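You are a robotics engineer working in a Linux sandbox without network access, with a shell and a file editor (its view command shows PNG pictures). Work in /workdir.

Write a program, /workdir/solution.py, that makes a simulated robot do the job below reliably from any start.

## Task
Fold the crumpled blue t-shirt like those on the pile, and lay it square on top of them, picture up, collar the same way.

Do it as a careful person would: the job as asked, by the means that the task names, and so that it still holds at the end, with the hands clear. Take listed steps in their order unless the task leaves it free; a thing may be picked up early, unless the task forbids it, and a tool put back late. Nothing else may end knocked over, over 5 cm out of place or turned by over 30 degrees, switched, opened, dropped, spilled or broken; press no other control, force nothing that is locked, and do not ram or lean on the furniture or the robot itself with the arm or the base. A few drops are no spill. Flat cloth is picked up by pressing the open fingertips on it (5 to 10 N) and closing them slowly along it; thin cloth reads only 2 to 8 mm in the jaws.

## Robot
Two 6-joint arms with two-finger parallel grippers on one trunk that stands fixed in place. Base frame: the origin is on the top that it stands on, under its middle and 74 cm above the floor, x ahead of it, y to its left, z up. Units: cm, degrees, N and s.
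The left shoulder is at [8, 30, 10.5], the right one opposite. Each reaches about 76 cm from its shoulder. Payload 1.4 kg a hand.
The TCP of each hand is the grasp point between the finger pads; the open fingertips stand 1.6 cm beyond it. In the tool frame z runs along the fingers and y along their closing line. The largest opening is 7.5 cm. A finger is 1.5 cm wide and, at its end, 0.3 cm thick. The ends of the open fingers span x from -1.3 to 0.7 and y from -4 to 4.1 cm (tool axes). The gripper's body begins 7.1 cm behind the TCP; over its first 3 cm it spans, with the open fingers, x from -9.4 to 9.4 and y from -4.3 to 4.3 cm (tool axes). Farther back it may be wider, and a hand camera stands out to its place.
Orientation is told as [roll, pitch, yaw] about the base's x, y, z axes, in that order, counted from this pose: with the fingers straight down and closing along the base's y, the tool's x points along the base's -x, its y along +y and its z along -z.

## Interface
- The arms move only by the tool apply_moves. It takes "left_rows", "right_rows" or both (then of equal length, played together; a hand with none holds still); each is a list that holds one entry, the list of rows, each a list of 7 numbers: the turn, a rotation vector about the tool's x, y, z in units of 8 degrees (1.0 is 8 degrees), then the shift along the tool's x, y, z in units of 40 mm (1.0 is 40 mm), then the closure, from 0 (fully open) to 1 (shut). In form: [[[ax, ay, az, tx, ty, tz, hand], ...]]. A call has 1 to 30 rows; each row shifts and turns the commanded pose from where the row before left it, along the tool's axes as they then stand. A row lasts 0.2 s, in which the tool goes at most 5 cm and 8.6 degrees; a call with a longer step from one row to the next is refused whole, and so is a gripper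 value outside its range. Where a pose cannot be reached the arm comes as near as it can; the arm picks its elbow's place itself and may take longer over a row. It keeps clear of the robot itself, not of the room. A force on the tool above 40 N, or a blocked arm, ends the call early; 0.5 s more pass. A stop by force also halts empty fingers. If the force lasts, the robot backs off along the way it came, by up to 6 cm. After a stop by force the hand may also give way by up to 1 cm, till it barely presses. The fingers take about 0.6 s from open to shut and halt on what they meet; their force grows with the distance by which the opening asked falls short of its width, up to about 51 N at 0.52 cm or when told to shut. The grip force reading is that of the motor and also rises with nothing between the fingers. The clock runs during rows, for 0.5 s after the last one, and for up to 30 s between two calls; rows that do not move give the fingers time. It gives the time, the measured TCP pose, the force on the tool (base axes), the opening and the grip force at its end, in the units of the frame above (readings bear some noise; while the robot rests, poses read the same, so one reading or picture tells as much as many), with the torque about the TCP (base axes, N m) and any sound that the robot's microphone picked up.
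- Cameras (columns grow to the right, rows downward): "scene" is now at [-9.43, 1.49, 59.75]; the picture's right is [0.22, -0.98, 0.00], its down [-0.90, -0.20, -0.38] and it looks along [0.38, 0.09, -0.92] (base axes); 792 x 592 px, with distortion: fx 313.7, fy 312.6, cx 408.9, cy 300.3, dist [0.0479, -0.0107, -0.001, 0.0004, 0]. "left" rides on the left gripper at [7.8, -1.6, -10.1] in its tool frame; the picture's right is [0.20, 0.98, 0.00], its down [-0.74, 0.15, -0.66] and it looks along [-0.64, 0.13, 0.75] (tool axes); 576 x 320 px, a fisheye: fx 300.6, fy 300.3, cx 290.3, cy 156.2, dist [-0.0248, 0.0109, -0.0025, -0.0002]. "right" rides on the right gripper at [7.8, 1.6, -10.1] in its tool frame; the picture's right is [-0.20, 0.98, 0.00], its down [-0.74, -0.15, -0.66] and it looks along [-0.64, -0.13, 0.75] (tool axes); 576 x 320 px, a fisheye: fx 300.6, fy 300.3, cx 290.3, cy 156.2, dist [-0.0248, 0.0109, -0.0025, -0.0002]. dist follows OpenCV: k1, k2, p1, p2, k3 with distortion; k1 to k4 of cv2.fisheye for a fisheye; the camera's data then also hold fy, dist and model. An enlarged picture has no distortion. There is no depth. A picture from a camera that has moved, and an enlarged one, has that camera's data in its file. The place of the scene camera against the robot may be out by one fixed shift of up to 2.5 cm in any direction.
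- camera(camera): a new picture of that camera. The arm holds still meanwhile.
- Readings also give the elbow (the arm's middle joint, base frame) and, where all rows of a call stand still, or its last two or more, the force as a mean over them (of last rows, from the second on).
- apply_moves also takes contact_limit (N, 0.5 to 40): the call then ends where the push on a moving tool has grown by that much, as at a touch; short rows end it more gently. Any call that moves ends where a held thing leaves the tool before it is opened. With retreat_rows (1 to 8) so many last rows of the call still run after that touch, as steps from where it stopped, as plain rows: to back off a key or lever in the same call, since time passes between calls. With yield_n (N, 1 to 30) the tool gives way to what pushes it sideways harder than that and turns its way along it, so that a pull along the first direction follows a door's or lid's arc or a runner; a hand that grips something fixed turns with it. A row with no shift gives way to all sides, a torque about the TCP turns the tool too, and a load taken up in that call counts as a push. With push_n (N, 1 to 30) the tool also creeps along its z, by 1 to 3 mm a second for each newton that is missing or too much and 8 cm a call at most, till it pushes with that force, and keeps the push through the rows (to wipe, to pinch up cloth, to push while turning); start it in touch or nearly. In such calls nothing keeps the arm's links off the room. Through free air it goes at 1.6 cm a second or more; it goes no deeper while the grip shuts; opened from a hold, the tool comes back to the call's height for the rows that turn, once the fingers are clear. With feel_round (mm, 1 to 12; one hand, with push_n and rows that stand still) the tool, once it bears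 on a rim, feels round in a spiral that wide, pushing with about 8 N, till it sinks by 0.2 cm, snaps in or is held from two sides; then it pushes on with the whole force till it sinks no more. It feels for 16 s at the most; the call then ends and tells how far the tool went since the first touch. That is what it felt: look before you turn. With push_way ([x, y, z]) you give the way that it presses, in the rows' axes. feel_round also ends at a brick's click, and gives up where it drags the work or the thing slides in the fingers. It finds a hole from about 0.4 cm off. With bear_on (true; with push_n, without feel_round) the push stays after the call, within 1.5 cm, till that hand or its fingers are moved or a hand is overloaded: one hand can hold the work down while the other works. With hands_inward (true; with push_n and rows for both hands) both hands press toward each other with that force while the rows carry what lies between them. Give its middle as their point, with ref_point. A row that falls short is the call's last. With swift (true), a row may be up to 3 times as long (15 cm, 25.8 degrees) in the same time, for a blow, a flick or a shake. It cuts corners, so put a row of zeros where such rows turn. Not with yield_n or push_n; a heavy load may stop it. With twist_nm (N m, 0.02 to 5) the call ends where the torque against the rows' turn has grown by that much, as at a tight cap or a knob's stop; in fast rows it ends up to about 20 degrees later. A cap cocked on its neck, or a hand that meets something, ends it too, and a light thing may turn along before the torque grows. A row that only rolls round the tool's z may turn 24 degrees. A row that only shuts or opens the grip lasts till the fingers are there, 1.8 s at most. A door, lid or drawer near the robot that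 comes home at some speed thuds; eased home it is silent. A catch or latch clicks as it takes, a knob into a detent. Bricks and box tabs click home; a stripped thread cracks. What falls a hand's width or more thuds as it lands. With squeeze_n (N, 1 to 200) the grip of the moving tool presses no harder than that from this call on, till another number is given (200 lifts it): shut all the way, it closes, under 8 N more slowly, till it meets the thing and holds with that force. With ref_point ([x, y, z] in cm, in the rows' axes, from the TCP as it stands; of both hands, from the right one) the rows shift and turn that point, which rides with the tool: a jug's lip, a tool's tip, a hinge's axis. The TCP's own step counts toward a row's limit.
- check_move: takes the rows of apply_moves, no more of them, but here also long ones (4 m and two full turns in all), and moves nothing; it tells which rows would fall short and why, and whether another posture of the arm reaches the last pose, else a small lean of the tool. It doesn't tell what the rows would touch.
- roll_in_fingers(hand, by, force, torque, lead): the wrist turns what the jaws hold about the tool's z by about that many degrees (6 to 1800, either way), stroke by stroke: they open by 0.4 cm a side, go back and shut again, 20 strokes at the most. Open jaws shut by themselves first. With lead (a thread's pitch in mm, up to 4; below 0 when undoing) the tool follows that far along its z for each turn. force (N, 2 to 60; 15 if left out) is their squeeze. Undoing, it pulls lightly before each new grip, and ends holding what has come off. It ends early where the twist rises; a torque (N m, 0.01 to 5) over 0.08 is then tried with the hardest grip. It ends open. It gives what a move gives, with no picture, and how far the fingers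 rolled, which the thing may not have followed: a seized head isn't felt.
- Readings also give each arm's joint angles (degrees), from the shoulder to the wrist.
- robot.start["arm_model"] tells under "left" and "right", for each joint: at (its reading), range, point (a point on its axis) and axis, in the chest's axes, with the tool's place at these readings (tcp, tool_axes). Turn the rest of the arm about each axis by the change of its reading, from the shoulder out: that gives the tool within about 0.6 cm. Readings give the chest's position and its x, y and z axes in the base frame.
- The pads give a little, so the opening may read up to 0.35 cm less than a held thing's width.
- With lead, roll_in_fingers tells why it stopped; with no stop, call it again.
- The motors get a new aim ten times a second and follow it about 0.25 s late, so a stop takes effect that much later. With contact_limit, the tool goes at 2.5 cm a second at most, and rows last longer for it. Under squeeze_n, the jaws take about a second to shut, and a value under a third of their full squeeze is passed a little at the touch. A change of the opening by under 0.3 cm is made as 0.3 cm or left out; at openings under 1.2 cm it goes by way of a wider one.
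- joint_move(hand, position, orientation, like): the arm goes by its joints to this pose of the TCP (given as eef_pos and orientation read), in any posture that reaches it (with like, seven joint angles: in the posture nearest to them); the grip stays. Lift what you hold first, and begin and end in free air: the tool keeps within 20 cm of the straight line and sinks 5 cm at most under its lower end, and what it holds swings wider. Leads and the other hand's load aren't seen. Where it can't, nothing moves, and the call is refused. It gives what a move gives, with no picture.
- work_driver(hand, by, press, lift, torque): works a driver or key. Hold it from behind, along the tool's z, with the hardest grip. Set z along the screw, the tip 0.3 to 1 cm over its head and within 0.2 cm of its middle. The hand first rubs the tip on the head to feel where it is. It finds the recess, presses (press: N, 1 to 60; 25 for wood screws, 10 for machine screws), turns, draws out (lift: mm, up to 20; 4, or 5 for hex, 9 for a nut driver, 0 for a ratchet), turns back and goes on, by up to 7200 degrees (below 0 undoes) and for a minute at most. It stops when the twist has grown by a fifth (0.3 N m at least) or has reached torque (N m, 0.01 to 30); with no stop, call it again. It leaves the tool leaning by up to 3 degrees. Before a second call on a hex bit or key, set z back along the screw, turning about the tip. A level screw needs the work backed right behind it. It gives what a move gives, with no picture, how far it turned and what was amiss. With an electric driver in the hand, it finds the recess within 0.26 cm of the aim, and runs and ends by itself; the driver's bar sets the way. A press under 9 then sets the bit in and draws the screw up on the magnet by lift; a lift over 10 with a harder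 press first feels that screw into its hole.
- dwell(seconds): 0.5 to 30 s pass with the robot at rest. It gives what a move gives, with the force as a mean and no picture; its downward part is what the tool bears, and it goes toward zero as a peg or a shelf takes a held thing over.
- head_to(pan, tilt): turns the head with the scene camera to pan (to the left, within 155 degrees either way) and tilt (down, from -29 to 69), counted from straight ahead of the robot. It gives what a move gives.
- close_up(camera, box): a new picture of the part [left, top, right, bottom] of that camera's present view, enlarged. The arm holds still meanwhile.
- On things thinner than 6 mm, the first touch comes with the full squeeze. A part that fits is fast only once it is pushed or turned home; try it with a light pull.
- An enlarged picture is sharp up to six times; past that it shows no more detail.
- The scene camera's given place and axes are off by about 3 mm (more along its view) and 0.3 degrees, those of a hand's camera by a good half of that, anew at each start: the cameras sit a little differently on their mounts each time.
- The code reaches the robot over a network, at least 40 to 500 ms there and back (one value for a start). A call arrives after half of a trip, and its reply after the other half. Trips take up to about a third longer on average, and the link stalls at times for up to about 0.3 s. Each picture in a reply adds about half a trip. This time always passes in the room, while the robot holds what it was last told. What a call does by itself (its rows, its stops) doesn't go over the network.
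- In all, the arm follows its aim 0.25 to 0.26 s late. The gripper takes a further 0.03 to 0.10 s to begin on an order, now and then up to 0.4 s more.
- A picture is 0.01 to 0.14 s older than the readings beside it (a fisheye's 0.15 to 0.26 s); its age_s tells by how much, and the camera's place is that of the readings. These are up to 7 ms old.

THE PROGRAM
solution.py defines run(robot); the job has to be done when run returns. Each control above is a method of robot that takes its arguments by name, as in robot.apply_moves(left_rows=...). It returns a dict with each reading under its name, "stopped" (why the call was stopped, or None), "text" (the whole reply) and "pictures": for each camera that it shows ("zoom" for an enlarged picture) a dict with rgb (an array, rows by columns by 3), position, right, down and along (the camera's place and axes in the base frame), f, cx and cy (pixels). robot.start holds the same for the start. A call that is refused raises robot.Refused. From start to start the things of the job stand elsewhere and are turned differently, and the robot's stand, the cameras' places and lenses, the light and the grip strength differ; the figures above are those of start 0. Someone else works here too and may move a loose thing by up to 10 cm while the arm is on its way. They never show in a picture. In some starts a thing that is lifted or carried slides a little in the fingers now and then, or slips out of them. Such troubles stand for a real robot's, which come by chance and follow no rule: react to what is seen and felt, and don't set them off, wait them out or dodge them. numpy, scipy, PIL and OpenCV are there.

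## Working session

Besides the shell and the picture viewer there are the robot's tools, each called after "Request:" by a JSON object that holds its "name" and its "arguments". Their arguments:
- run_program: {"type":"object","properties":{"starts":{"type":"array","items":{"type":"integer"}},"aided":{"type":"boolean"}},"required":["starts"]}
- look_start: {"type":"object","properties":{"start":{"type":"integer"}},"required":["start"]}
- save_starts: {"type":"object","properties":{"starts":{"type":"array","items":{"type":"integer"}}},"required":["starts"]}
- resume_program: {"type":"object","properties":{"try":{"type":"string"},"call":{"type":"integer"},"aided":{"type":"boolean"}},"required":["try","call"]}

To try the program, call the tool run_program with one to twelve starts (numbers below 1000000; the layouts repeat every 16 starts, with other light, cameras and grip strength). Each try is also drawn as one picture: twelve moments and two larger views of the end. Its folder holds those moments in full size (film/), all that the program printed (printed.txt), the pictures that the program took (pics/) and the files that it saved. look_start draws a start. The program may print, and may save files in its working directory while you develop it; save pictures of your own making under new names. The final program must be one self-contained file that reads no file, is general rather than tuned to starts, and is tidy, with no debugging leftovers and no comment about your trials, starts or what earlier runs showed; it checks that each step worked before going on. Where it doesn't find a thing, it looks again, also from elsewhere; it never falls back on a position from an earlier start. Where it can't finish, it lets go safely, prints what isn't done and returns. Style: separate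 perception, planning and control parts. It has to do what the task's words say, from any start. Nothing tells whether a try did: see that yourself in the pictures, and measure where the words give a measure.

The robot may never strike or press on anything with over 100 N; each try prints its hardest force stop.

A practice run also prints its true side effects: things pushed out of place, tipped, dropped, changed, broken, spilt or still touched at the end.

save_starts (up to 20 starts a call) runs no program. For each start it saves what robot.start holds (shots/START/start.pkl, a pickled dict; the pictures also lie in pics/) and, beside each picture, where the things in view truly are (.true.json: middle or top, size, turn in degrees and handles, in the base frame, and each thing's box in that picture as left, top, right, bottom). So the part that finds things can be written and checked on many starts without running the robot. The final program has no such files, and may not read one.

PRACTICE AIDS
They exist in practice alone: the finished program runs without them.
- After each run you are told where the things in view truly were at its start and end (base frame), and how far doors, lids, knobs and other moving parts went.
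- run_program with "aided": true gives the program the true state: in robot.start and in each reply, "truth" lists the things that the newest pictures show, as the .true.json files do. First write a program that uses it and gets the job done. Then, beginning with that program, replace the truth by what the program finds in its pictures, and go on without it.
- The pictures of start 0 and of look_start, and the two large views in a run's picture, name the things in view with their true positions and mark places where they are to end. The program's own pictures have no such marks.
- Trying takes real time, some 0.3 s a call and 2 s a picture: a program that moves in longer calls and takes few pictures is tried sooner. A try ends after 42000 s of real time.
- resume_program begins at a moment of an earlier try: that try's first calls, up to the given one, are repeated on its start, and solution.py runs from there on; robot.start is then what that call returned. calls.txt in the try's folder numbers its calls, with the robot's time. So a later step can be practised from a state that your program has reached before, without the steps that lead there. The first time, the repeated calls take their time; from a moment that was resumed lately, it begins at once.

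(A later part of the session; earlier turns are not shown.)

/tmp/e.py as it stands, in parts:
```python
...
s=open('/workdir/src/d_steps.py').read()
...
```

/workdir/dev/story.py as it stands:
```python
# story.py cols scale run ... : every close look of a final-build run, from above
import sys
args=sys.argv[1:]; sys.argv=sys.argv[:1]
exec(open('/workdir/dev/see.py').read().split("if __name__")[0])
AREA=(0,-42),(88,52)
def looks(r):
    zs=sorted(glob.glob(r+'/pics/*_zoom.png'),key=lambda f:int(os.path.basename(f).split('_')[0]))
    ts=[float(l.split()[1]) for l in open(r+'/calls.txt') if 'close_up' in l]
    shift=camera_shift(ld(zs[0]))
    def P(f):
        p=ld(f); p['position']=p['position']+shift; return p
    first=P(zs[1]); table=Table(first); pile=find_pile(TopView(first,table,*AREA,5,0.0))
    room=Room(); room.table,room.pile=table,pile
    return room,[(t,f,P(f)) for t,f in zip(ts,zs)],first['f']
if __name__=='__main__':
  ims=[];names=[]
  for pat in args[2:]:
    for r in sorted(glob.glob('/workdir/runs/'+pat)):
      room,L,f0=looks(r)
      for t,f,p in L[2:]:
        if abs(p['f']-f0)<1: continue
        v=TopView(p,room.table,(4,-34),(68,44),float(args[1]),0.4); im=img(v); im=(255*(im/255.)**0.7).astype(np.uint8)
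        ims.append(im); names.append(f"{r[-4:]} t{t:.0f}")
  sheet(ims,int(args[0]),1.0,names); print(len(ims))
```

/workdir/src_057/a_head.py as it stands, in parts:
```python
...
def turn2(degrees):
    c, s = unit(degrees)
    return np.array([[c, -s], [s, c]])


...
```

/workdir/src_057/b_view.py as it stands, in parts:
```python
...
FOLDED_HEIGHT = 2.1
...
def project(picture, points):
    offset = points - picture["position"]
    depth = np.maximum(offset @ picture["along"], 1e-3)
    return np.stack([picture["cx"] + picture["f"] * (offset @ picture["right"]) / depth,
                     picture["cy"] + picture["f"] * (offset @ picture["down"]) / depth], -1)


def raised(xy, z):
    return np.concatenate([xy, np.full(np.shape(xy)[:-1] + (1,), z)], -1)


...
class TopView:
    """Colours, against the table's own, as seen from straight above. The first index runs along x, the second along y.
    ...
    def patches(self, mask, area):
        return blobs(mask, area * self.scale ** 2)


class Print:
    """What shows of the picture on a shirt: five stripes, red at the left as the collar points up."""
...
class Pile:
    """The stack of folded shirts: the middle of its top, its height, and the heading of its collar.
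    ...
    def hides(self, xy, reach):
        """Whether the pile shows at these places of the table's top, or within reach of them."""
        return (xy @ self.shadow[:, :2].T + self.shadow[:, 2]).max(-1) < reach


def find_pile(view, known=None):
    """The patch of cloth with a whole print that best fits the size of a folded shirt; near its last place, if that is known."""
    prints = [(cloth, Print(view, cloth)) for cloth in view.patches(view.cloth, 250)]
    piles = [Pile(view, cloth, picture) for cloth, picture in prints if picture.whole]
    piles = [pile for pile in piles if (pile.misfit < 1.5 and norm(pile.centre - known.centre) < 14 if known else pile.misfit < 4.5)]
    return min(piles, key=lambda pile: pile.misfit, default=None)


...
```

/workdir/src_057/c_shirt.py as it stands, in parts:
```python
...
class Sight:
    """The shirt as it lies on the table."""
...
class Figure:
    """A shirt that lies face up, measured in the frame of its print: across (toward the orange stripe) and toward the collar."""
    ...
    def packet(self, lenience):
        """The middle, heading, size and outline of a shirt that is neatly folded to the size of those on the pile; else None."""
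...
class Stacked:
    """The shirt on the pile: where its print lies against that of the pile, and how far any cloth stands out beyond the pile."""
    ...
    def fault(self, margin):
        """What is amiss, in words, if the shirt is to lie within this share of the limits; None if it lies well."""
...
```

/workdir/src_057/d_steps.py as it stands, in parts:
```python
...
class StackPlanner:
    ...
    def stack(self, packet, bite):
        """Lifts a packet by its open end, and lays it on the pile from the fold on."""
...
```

View /workdir/pics/t.png

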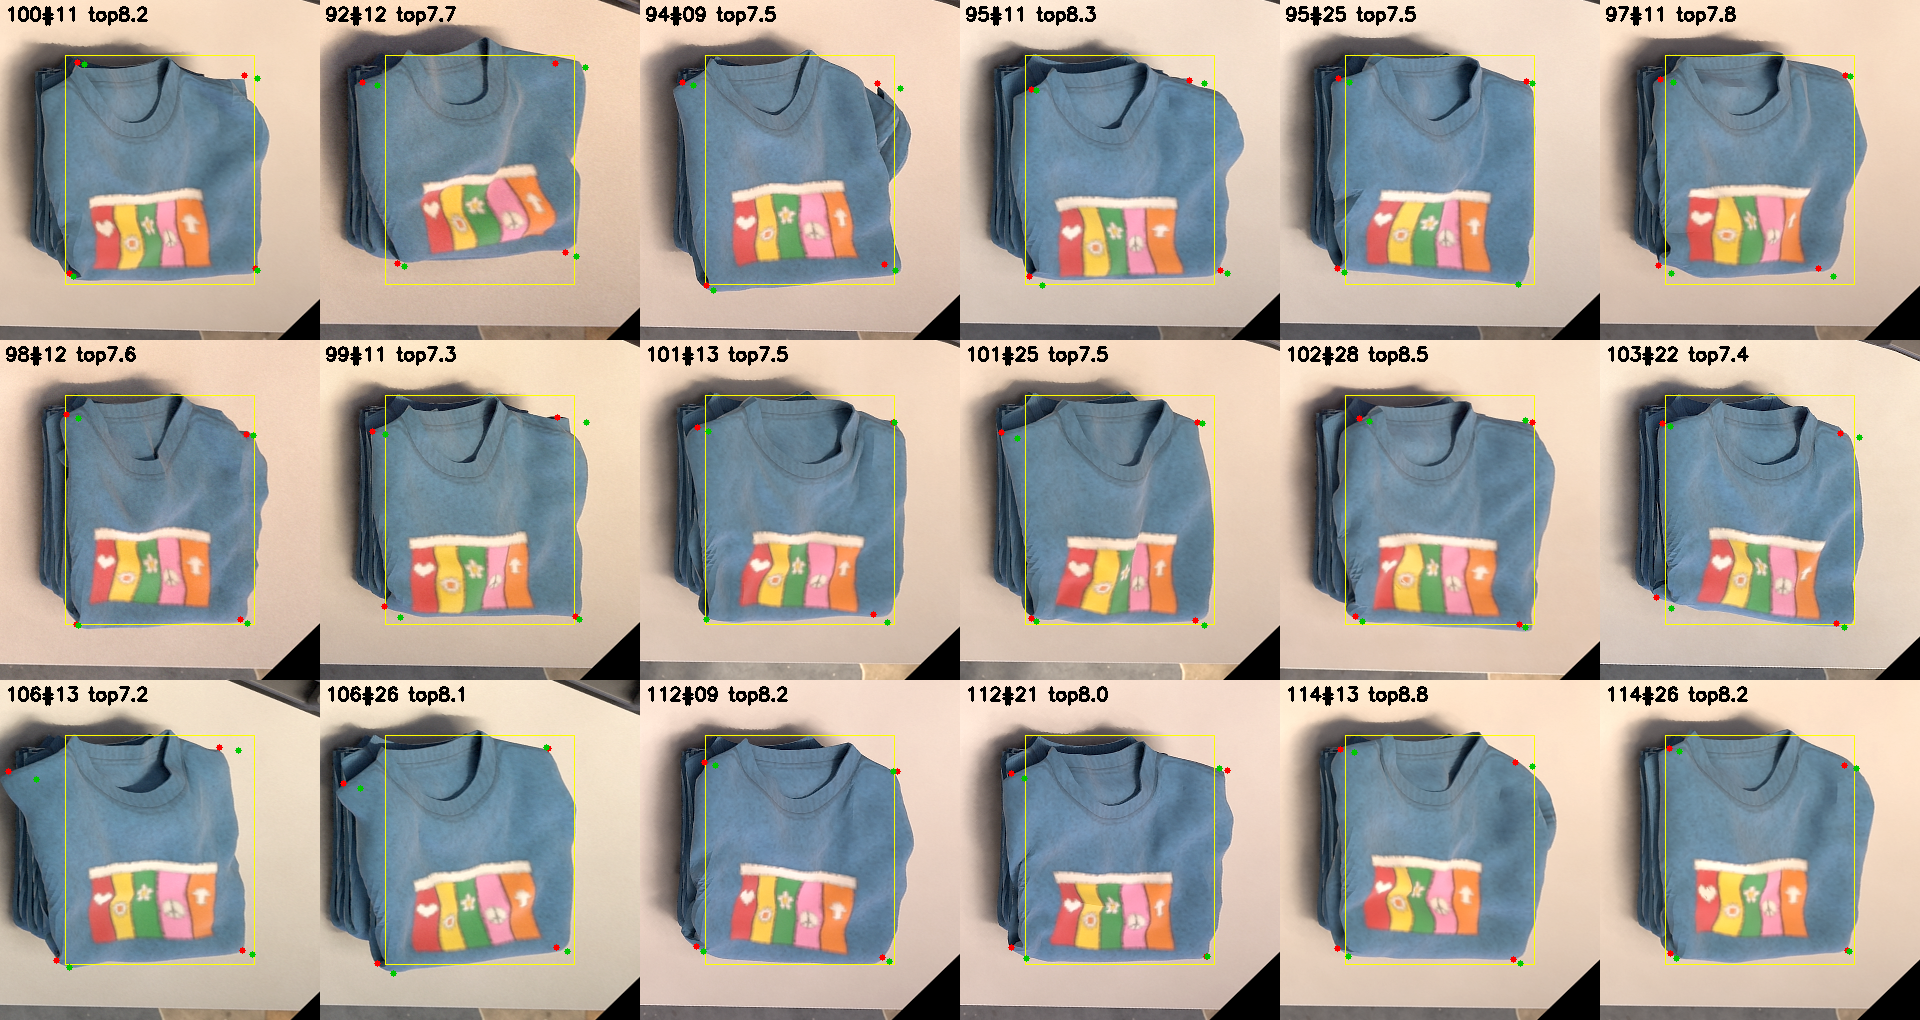

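```bash
cd /workdir; cat > dev/pairs.py <<'EOF'
# pairs.py run ... : packet on the table and the same on the pile, for each stacking of a final-build run
import sys
pats=sys.argv[1:]; sys.argv=sys.argv[:1]
exec(open('/workdir/dev/story.py').read().split("if __name__")[0].replace("args=sys.argv[1:]; sys.argv=sys.argv[:1]",""))
K=8
def cut(p,c,up,Z):
    ax=turn2(up-90); j,i=np.meshgrid(np.arange(30*K),np.arange(31*K)); loc=np.stack([(j/K-15),(15.5-i/K)],-1)
    q=project(p,raised(c+loc@ax.T,Z)).astype(np.float32)
    im=cv2.remap(np.ascontiguousarray(p['rgb'][...,::-1]),q[...,0],q[...,1],cv2.INTER_CUBIC)
    im=(255*np.clip(im/np.percentile(im,99.5),0,1)**0.75).astype(np.uint8)
    cv2.rectangle(im,(int((15-9.45)*K),int((15.5-11.45)*K)),(int((15+9.45)*K),int((15.5+11.45)*K)),(0,255,255),1)
    return im
ims=[]
for pat in pats:
  for r in sorted(glob.glob('/workdir/runs/'+pat)):
    room,L,f0=looks(r); last=None
    for k,(t,f,p) in enumerate(L):
        if k<2 or t-L[k-1][0]<50 or t-L[k-1][0]>90 or abs(p['f']-f0)<1: continue
        q=L[k-1][2]; wide=TopView(L[k-2][2],room.table,*AREA,5,0.0)
        room.pile=find_pile(wide,room.pile) or find_pile(wide) or room.pile; pile=room.pile
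        cl=wide.patches(wide.cloth&~pile.hides(wide.xy,0.8),50)[0]; lo,hi=wide.xy[cl].min(0)-3,wide.xy[cl].max(0)+3
        v=TopView(q,room.table,lo,hi,10,0.4); s=Sight(v,v.patches(v.cloth&~pile.hides(v.xy,0.8),50)[0],room)
        if not s.print.whole: continue
        pk=Figure(s).packet(1.7)
        if not pk: continue
        S=Stacked(TopView(p,room.table,pile.centre-22,pile.centre+22,10,pile.height+FOLDED_HEIGHT),pile)
        m=min(0.7*(1+0.6*(t/1350)**2),1)
        print(r[-4:],round(t),'packet',pk.size,'| over %.1f'%S.overhang,*(('turn %.1f'%S.turn,'off',S.offset,'size',S.print.size) if S.print.whole else ()),'margin %.2f'%m,S.fault(m))
        a,b=cut(q,pk.centre,pk.up,1.5),cut(p,pile.centre,pile.up,6.3)
        cv2.putText(a,f"{r[-4:]} t{t:.0f}",(3,14),0,.5,(0,0,200),2); cv2.putText(b,'rejected' if S.fault(m) else 'kept',(3,14),0,.5,(0,0,200),2)
        ims.append(np.hstack([a,b]))
while len(ims)%4: ims.append(0*ims[0])
cv2.imwrite('/workdir/pics/t.png',np.vstack([np.hstack(ims[j:j+4]) for j in range(0,len(ims),4)]))
EOF
python3 dev/pairs.py '057_*'
```

```text
Traceback (most recent call last):
  File "/workdir/dev/pairs.py", line 4, in <module>
    exec(open('/workdir/dev/story.py').read().split("if __name__")[0].replace("args=sys.argv[1:]; sys.argv=sys.argv[:1]",""))
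    ~~~~^^^^^^^^^^^^^^^^^^^^^^^^^^^^^^^^^^^^^^^^^^^^^^^^^^^^^^^^^^^^^^^^^^^^^^^^^^^^^^^^^^^^^^^^^^^^^^^^^^^^^^^^^^^^^^^^^^^^^
  File "<string>", line 4
    exec(open('/workdir/dev/see.py').read().split("
                                                  ^
SyntaxError: unterminated string literal (detected at line 4)
```

View /workdir/pics/t.png

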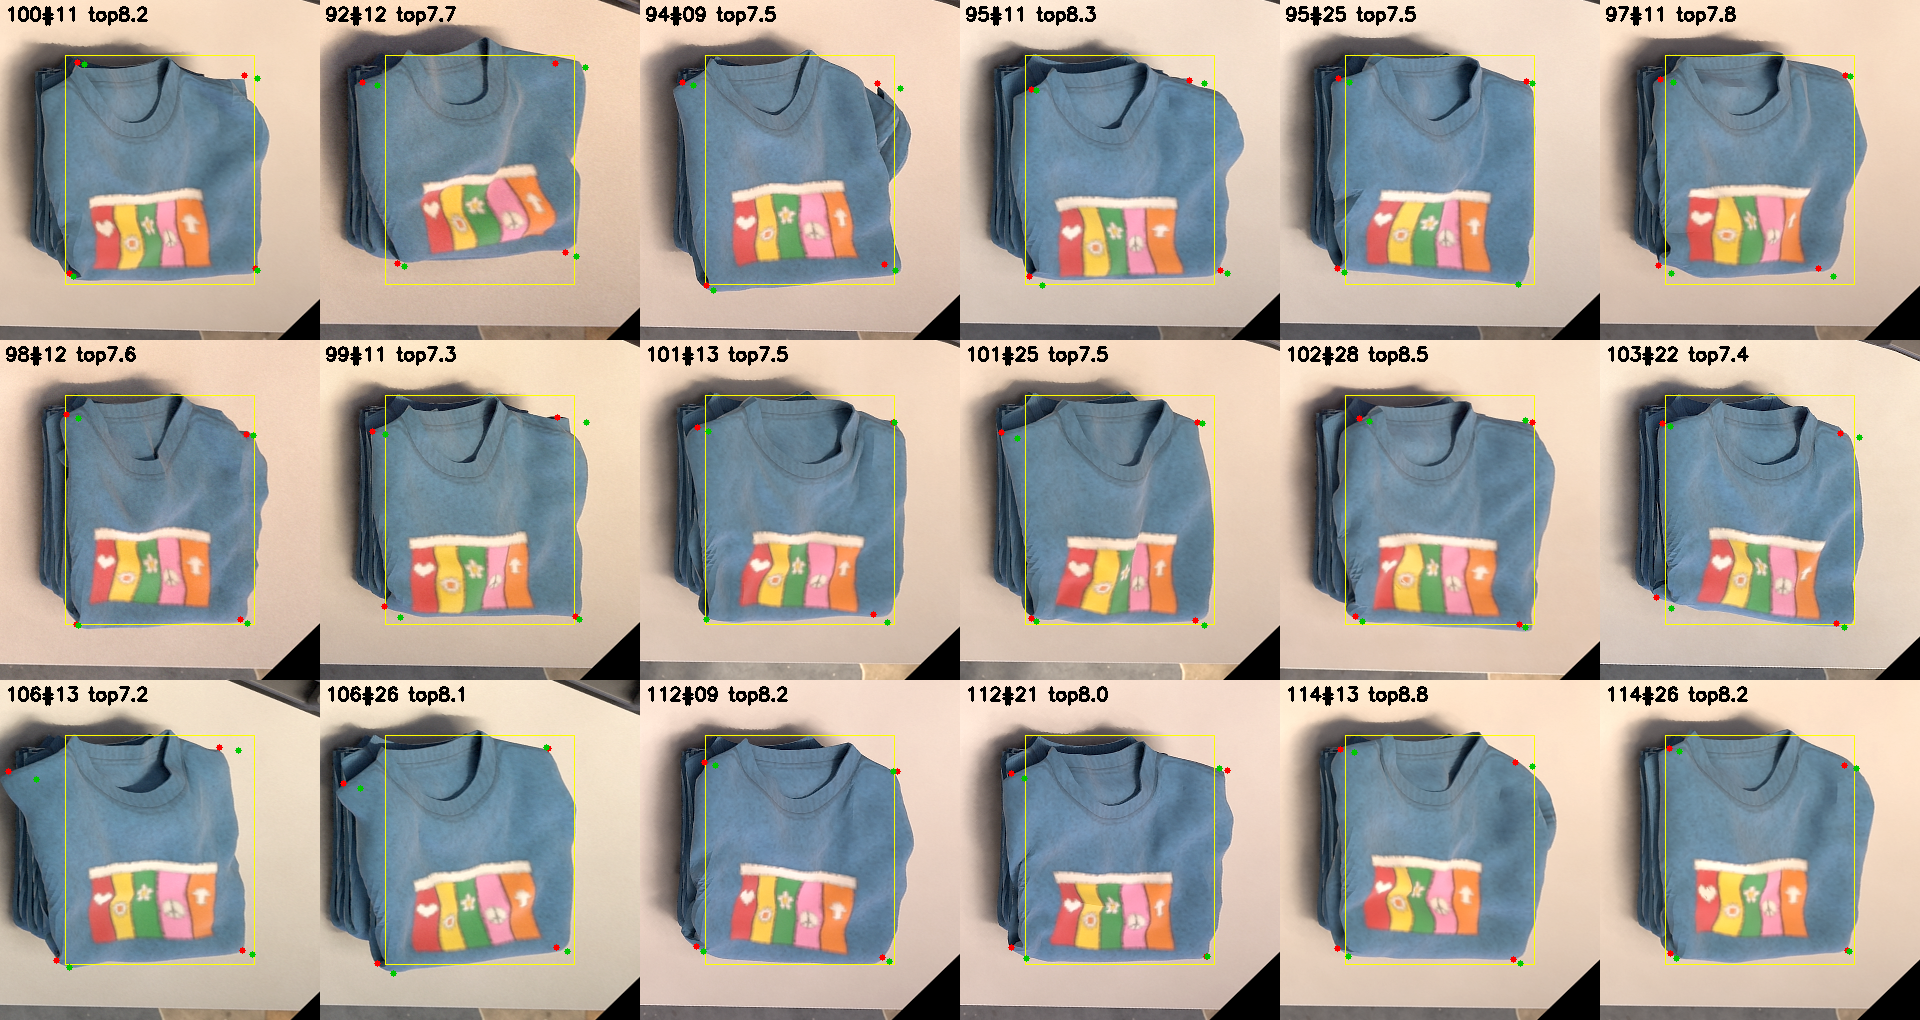

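```bash
cd /workdir; python3 - <<'EOF'
s=open('dev/pairs.py').read().split('\n')
s[3]="exec(open('/workdir/dev/story.py').read().split('\\nif __name__')[0])"
open('dev/pairs.py','w').write('\n'.join(s))
EOF
python3 dev/pairs.py '057_*' && cp pics/t.png pics/pairs.png
```

```text
1002 295 packet [18.3  24.45] | over 0.4 turn 1.7 off [0.75 0.61] size [11.04  8.01] margin 0.72 its top is not smooth
1002 1092 packet [17.48 23.46] | over 0.4 turn 3.9 off [1.09 0.2 ] size [12.06  7.76] margin 0.97 None
1003 262 packet [18.85 22.17] | over 2.6 turn -7.9 off [ 0.69 -0.8 ] size [12.28  7.66] margin 0.72 it lies askew
1003 581 packet [17.69 21.9 ] | over 3.0 turn -0.5 off [ 0.42 -0.59] size [12.45  7.77] margin 0.78 it is not flush with the pile's edges
1003 882 packet [18.26 21.82] | over 1.9 turn -5.5 off [-0.16 -0.95] size [12.26  7.65] margin 0.88 it is not flush with the pile's edges
1003 1189 packet [19.01 20.58] | over 1.2 turn -4.1 off [ 0.55 -1.78] size [12.42  7.01] margin 1.00 None
1004 253 packet [17.68 22.72] | over 1.7 turn 4.8 off [2.52 1.05] size [13.28  7.48] margin 0.71 it is not flush with the pile's edges
1004 728 packet [19.05 22.66] | over 0.9 turn 14.1 off [0.43 0.54] size [12.38  7.68] margin 0.82 it lies askew
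1004 1009 packet [18.53 22.32] | over 1.6 turn 7.0 off [2.39 0.35] size [13.14  7.47] margin 0.93 it is not flush with the pile's edges
1004 1294 packet [17.61 23.02] | over 0.6 turn 2.7 off [1.81 0.13] size [12.59  7.82] margin 1.00 NoneTraceback (most recent call last):
  File "/workdir/dev/pairs.py", line 22, in <module>
    v=TopView(q,room.table,lo,hi,10,0.4); s=Sight(v,v.patches(v.cloth&~pile.hides(v.xy,0.8),50)[0],room)
                                                    ~~~~~~~~~~~~~~~~~~~~~~~~~~~~~~~~~~~~~~~~~~~^^^
IndexError: list index out of range
```

View /workdir/pics/pairs.png

```text
The path /workdir/pics/pairs.png does not exist. Please provide a valid path.
```

```bash
cd /workdir; python3 - <<'EOF'
s=open('dev/pairs.py').read()
s=s.replace("room,L,f0=looks(r); last=None","room,L,f0=looks(r); far=room.pile.centre[1]<0")
s=s.replace("room.pile=find_pile(wide,room.pile) or find_pile(wide) or room.pile; pile=room.pile","room.pile=find_pile(wide,room.pile) or (far and next((q for q in [Pile(wide,c,Print(wide,c)) for c in wide.patches(wide.cloth,250) if Print(wide,c).whole] if q.centre[0]>45),None)) or room.pile; pile=room.pile")
open('dev/pairs.py','w').write(s)
EOF
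python3 dev/pairs.py '057_*' | tail -11 && cp pics/t.png pics/pairs.png
```

```text
1004 1294 packet [17.61 23.02] | over 0.6 turn 2.7 off [1.81 0.13] size [12.59  7.82] margin 1.00 None
1005 342 packet [17.03 22.99] | over 1.7 turn -0.1 off [2.61 0.26] size [12.92  7.92] margin 0.73 it is not flush with the pile's edges
1005 1321 packet [17.6  22.84] | over 1.4 turn 7.9 off [2.46 0.42] size [12.85  7.49] margin 1.00 None
1006 230 packet [18.92 23.37] | over 0.7 turn -4.5 off [1.12 0.23] size [12.18  7.77] margin 0.71 None
1007 264 packet [17.84 22.63] | over 0.7 turn -1.5 off [ 0.58 -0.51] size [12.49  7.91] margin 0.72 None
1008 258 packet [17.6  22.94] | over 1.4 turn -6.1 off [-0.35 -0.19] size [11.9   7.92] margin 0.72 None
1009 565 packet [17.58 23.3 ] | over 1.2 turn 4.3 off [-0.51 -0.33] size [11.97  7.97] margin 0.77 None
1010 533 packet [18.12 22.65] | over 0.2 turn -1.1 off [-0.82  0.27] size [12.08  7.52] margin 0.77 None
1011 263 packet [18.16 21.75] | over 0.0 turn -1.3 off [-0.63 -0.5 ] size [12.32  8.05] margin 0.72 None
1012 688 packet [18.65 23.15] | over 1.4 turn 5.5 off [-0.71  0.09] size [12.09  8.03] margin 0.81 None
1013 497 packet [18.47 22.8 ] | over 0.1 turn -1.2 off [ 0.13 -0.7 ] size [12.37  7.59] margin 0.76 None
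```

View /workdir/pics/pairs.png

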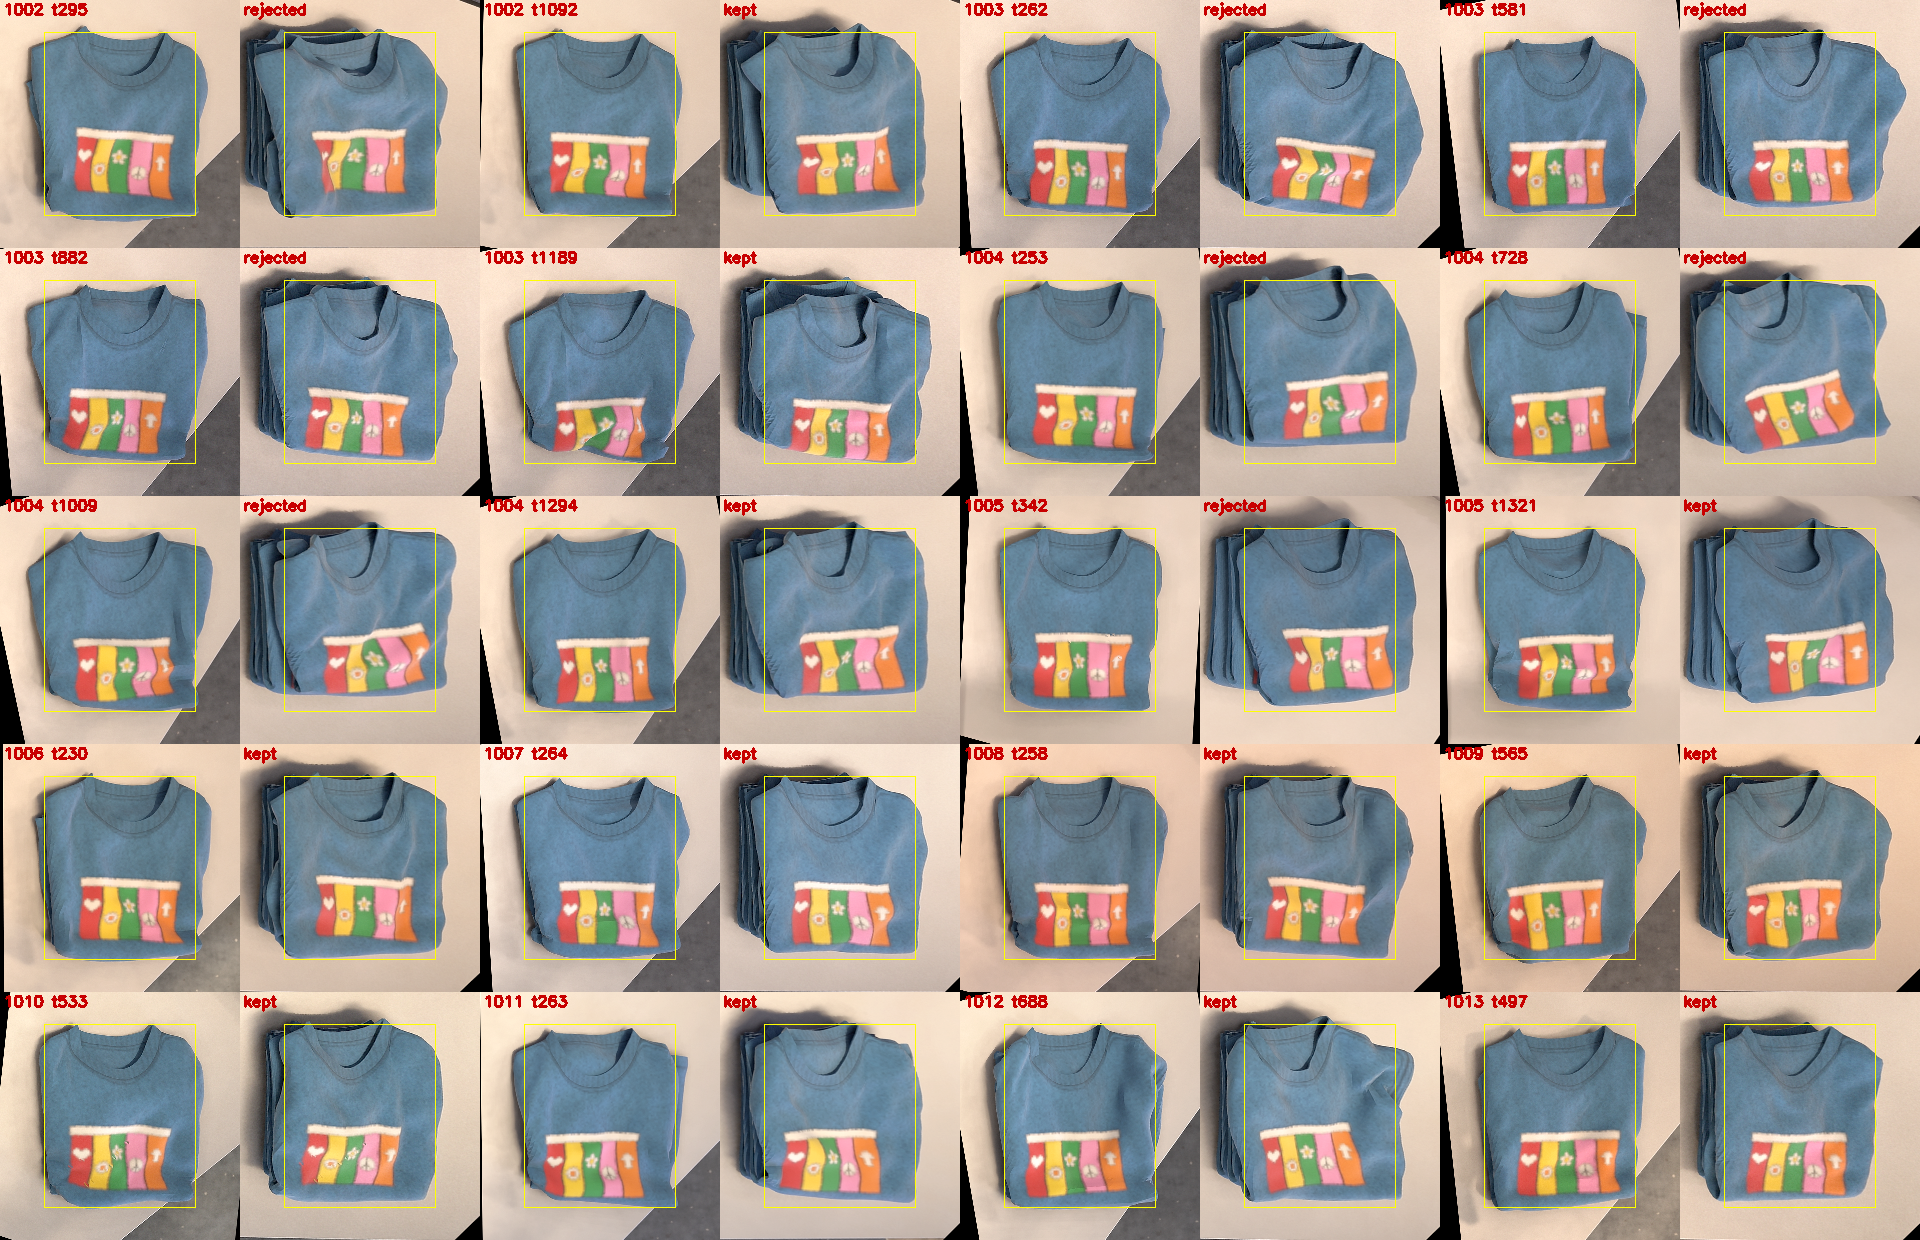

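```bash
cd /workdir; for r in 052 053 054 055 056 057; do d=$(ls -d runs/${r}_* 2>/dev/null | head -1); [ -n "$d" ] && echo $r $(ls -d runs/${r}_* | wc -l) $(grep -h "LAYING_SHIFT, \|HANDY_PLACE =" $d/solution.py); done; python3 dev/st.py '053_*' '054_*' '055_*' '056_*' | cut -c1-150; ls src; cat dev/mk.sh; cat dev/final.py | head -50; cat /tmp/hd.py
```

```text
052 12 centre, up = pile.centre + pile.axes @ self.LAYING_SHIFT, packet.up + wrap(pile.up - packet.up) HANDY_PLACE = np.array([54.0, 17.0]), 126.0
053 12 centre, up = pile.centre + pile.axes @ self.LAYING_SHIFT, packet.up + wrap(pile.up - packet.up) HANDY_PLACE = np.array([54.0, 17.0]), 126.0
054 12 LAYING_SHIFT, LAYING_TURN = np.array([0.8, 0.6]), 4.0 centre, up = pile.centre + pile.axes @ self.LAYING_SHIFT, packet.up + wrap(pile.up + self.LAYING_TURN - packet.up) HANDY_PLACE = np.array([54.0, 17.0]), 126.0
055 10 LAYING_SHIFT, LAYING_TURN = np.array([0.8, 0.6]), 4.0 centre, up = pile.centre + pile.axes @ self.LAYING_SHIFT, packet.up + wrap(pile.up + self.LAYING_TURN - packet.up) HANDY_PLACE = np.array([54.0, 17.0]), 126.0
056 12 LAYING_SHIFT, LAYING_TURN = np.array([0.8, 0.6]), 4.0 centre, up = pile.centre + pile.axes @ self.LAYING_SHIFT, packet.up + wrap(pile.up + self.LAYING_TURN - packet.up) HANDY_PLACE = np.array([54.0, 17.0]), 126.0
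057 12 LAYING_SHIFT, LAYING_TURN = np.array([0.8, 0.6]), 4.0 centre, up = pile.centre + pile.axes @ self.LAYING_SHIFT, packet.up + wrap(pile.up + self.LAYING_TURN - packet.up) HANDY_PLACE = np.array([54.0, 17.0]), 126.0
/053_start81 11 True over 1.7 turn -8.6 off [0.26 0.42] size [12.77  7.68] | true c [ 0.85 -0.77] corners [[-6.9, 10.2], [-9.5, -9.5], [8.9, -10.7], [
/053_start82 11 True over 2.5 turn 2.2 off [ 0.43 -0.28] size [11.62  8.  ] | true c [ 1.25 -1.93] corners [[10.9, 6.5], [-8.8, 8.4], [-8.5, -10.7], [
/053_start84 11 True over 1.2 turn -3.0 off [ 0.73 -0.25] size [12.67  7.96] | true c [ 1.02 -0.85] corners [[-6.8, 10.2], [-9.7, -9.0], [8.9, -11.2],
/053_start85 11 True over 0.0 turn -7.2 off [-0.   -0.75] size [11.97  7.96] | true c [ 0.04 -1.59] corners [[-8.2, 9.1], [-9.9, -10.1], [7.3, -12.1],
/053_start86 11 True over 1.9 turn -1.6 off [ 0.51 -0.82] size [12.49  7.89] | true c [ 1.05 -0.83] corners [[-6.5, 9.8], [-8.7, -9.4], [8.9, -10.5], 
/053_start87 9 True over 1.1 turn -7.0 off [-0.23 -1.41] size [12.02  7.29] | true c [ 0.34 -1.25] corners [[-8.4, 10.0], [-9.7, -9.5], [7.6, -11.6], 
/053_start88 11 True over 1.1 turn -2.1 off [ 0.21 -0.51] size [12.58  7.97] | true c [ 0.77 -1.23] corners [[10.9, 7.8], [-8.4, 8.9], [-7.8, -10.9], 
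/053_start89 11 True over 0.4 turn -7.0 off [-0.09 -1.06] size [12.3   7.68] | true c [ 0.02 -1.38] corners [[-9.1, 8.0], [-9.5, -10.4], [7.5, -11.6],
/053_start90 11 True over 0.1 turn 0.0 off [0.55 0.55] size [12.31  7.96] | true c [ 0.33 -0.57] corners [[9.8, 9.7], [-11.0, 7.9], [-9.1, -9.7], [9.2
/054_start45 12 True over 1.4 turn 4.3 off [1.94 0.57] size [12.39  7.68] | true c [ 1.2  -0.37] corners [[10.2, 11.3], [-8.4, 9.3], [-6.3, -10.3], [1
/054_start92 12 True over 1.0 turn 13.1 off [1.03 1.18] size [12.77  7.44] | true c [0.46 0.58] corners [[10.1, 10.4], [-10.7, 8.3], [-7.7, -9.8], [9.
/054_start94 9 True over 0.8 turn 5.7 off [-0.39  0.34] size [12.14  7.93] | true c [-0.32 -1.09] corners [[9.8, 8.7], [-10.9, 9.0], [-8.9, -11.5], [9
/054_start95 11 True over 2.5 turn -0.7 off [ 0.22 -1.28] size [12.19  7.88] | true c [ 1.15 -1.3 ] corners [[8.7, 8.7], [-8.1, 8.4], [-8.0, -11.1], [
/054_start95 25 True over 0.0 turn -4.5 off [-0.48 -0.72] size [12.22  7.88] | true c [-0.12 -0.96] corners [[-8.8, 9.2], [-9.8, -9.8], [7.6, -11.4], 
/054_start97 11 True over 0.5 turn 0.7 off [-0.86 -0.29] size [11.74  7.91] | true c [-0.09 -0.94] corners [[8.7, 9.6], [-8.9, 8.6], [-8.8, -10.5], [7
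/054_start98 12 True over 0.6 turn -0.1 off [-0.43 -0.34] size [12.01  7.74] | true c [-0.07 -1.54] corners [[9.0, 7.9], [-8.6, 9.4], [-8.2, -11.4], [
/054_start99 11 True over 0.6 turn -0.4 off [-0.74 -0.99] size [12.14  7.77] | true c [ 1.01 -1.11] corners [[10.6, 8.7], [-9.5, 8.0], [-8.4, -10.3], 
054_start100 11 True over 0.9 turn 1.9 off [-0.42 -0.34] size [11.76  7.82] | true c [ 0.05 -0.36] corners [[9.9, 9.6], [-7.4, 11.3], [-8.8, -9.9], [9
056_start101 13 True over 0.7 turn -2.3 off [ 0.68 -0.99] size [11.86  7.67] | true c [ 0.28 -1.53] corners [[9.7, 8.7], [-9.0, 8.2], [-9.6, -10.6], [
056_start101 25 True over 0.0 turn -3.8 off [ 0.46 -1.41] size [11.67  7.9 ] | true c [ 0.27 -1.83] corners [[8.9, 8.2], [-9.7, 7.8], [-8.8, -10.6], [
056_start102 28 True over 1.0 turn -1.9 off [ 0.05 -0.85] size [12.2   7.99] | true c [ 0.43 -1.24] corners [[8.0, 9.6], [-7.5, 9.3], [-7.9, -10.7], [
056_start103 22 True over 0.0 turn -8.8 off [ 0.4  -0.94] size [11.73  8.  ] | true c [-0.21 -1.1 ] corners [[-9.4, 8.6], [-9.3, -9.5], [8.0, -11.4], 
056_start106 13 True over 1.0 turn 2.3 off [-0.09  0.37] size [12.86  7.98] | true c [-1.12 -0.79] corners [[7.6, 10.5], [-12.6, 7.3], [-8.9, -11.5], 
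056_start106 26 True over 0.6 turn 7.9 off [ 1.37 -0.43] size [12.66  8.22] | true c [ 0.21 -1.2 ] corners [[7.6, 10.6], [-10.9, 6.2], [-7.3, -12.2], 
056_start112 9 True over 1.4 turn -7.9 off [ 0.05 -0.31] size [11.89  7.96] | true c [ 0.28 -1.34] corners [[-8.5, 8.7], [-9.4, -9.9], [9.2, -10.5], [
056_start112 21 True over 1.5 turn -2.3 off [ 0.12 -0.63] size [11.9   7.82] | true c [ 0.61 -1.07] corners [[10.1, 8.5], [-9.4, 7.7], [-9.3, -10.4], 
056_start114 13 True over 1.6 turn -6.2 off [-1.08  0.69] size [11.44  7.75] | true c [-0.09 -1.11] corners [[9.3, 8.4], [-8.5, 10.0], [-9.3, -10.4], 
056_start114 26 True over 1.3 turn -0.5 off [-0.3   0.43] size [11.41  7.79] | true c [ 0.05 -1.15] corners [[9.4, 8.5], [-8.3, 9.9], [-8.2, -10.8], [
056_start317 12 True over 1.0 turn 6.1 off [0.42 0.29] size [12.67  7.89] | true c [0.69 0.24] corners [[9.3, 10.3], [-9.6, 9.1], [-7.3, -10.5], [10.1
a_head.py
b_view.py
c_shirt.py
d_motion.py
d_steps.py
e_control.py
g_job.py
#!/bin/bash
# mk.sh limit [extra.py] [try]
cd /workdir/dev
{ cat ../src/a_head.py ../src/b_view.py ../src/c_shirt.py ../src/d_motion.py ../src/d_steps.py ../src/e_control.py ../src/g_job.py devtools.py; echo "STEPS = 40"; echo "LIMIT = $1"
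if [ -n "$3" ]; then echo "STATES = {"; cat ../runs/$3/states.txt; echo "}"
python3 - <<PY
import pickle,numpy as np,glob
n="$3".split('_')[1]
f=sorted(glob.glob('../runs/$3/look01.pkl'))[0]
print("OLD_PILE =", {k:(v.tolist() if isinstance(v,np.ndarray) else float(v)) for k,v in pickle.load(open(f,'rb'))['pile'].items()})
print("OLD_EDGE =", pickle.load(open(f,'rb'))['edge'].tolist())
PY
fi; if [ -n "$2" ]; then cat $2; fi; } > ../solution.py; python3 -m py_compile ../solution.py; date
import re,ast,collections
parts=[open('/workdir/src/'+f).read() for f in ('a_head.py','b_view.py','c_shirt.py','d_motion.py','d_steps.py','e_control.py','g_job.py')]
head='''"""Folds a crumpled t-shirt like those on the pile and lays it square on top of them.

The shirt is drawn out and hung between the hands till its hem shows, spread by the hem, folded under at both sides and
in half, and laid on the pile. Every step is checked in a picture; a fold that came out badly is opened and done anew.
"""

'''
text=head+'\n\n\n'.join(''.join(l for l in p.splitlines(True) if '# DEV' not in l).strip('\n') for p in parts)+'\n'
open('/workdir/solution.py','w').write(text)
tree=ast.parse(text); used=collections.Counter(); defined=set()
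for n in ast.walk(tree):
    if isinstance(n,ast.Name): (used.update([n.id]) if isinstance(n.ctx,ast.Load) else defined.add(n.id))
    elif isinstance(n,ast.Attribute): (used.update([n.attr]) if isinstance(n.ctx,ast.Load) else defined.add(n.attr))
    elif isinstance(n,(ast.FunctionDef,ast.ClassDef)): defined.add(n.name)
    elif isinstance(n,ast.alias): defined.add(n.asname or n.name)
    elif isinstance(n,ast.arg): defined.add(n.arg)
print('unused:',sorted(d for d in defined if not used[d]))
import builtins
names={n.id for n in ast.walk(tree) if isinstance(n,ast.Name) and isinstance(n.ctx,ast.Load)}
print('undefined:',sorted(n for n in names if n not in defined and not hasattr(builtins,n) and n not in('setback','refusal')))
for f in ast.walk(tree):
    if isinstance(f,ast.FunctionDef):
        st={n.id for n in ast.walk(f) if isinstance(n,ast.Name) and isinstance(n.ctx,ast.Store)}|{a.arg for a in f.args.args}
        ld={n.id for n in ast.walk(f) if isinstance(n,ast.Name) and isinstance(n.ctx,ast.Load)}
        if st-ld-{'_','self'}: print(f.name,st-ld)
print(len(text.splitlines()),'lines; longest',max(map(len,text.splitlines())))
import sys; sys.path.insert(0,'/workdir/dev')
import re
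def rd(f): return open('/workdir/src/'+f).read()
def wr(f,s): open('/workdir/src/'+f,'w').write(s)
def sub(f,a,b):
    s=rd(f); assert s.count(a)==1,(f,a,s.count(a)); wr(f,s.replace(a,b))
def between(f,a,b,new):
    s=rd(f); i=s.index(a); j=s.index(b,i) if b else len(s); wr(f,s[:i]+new+s[j:])
```

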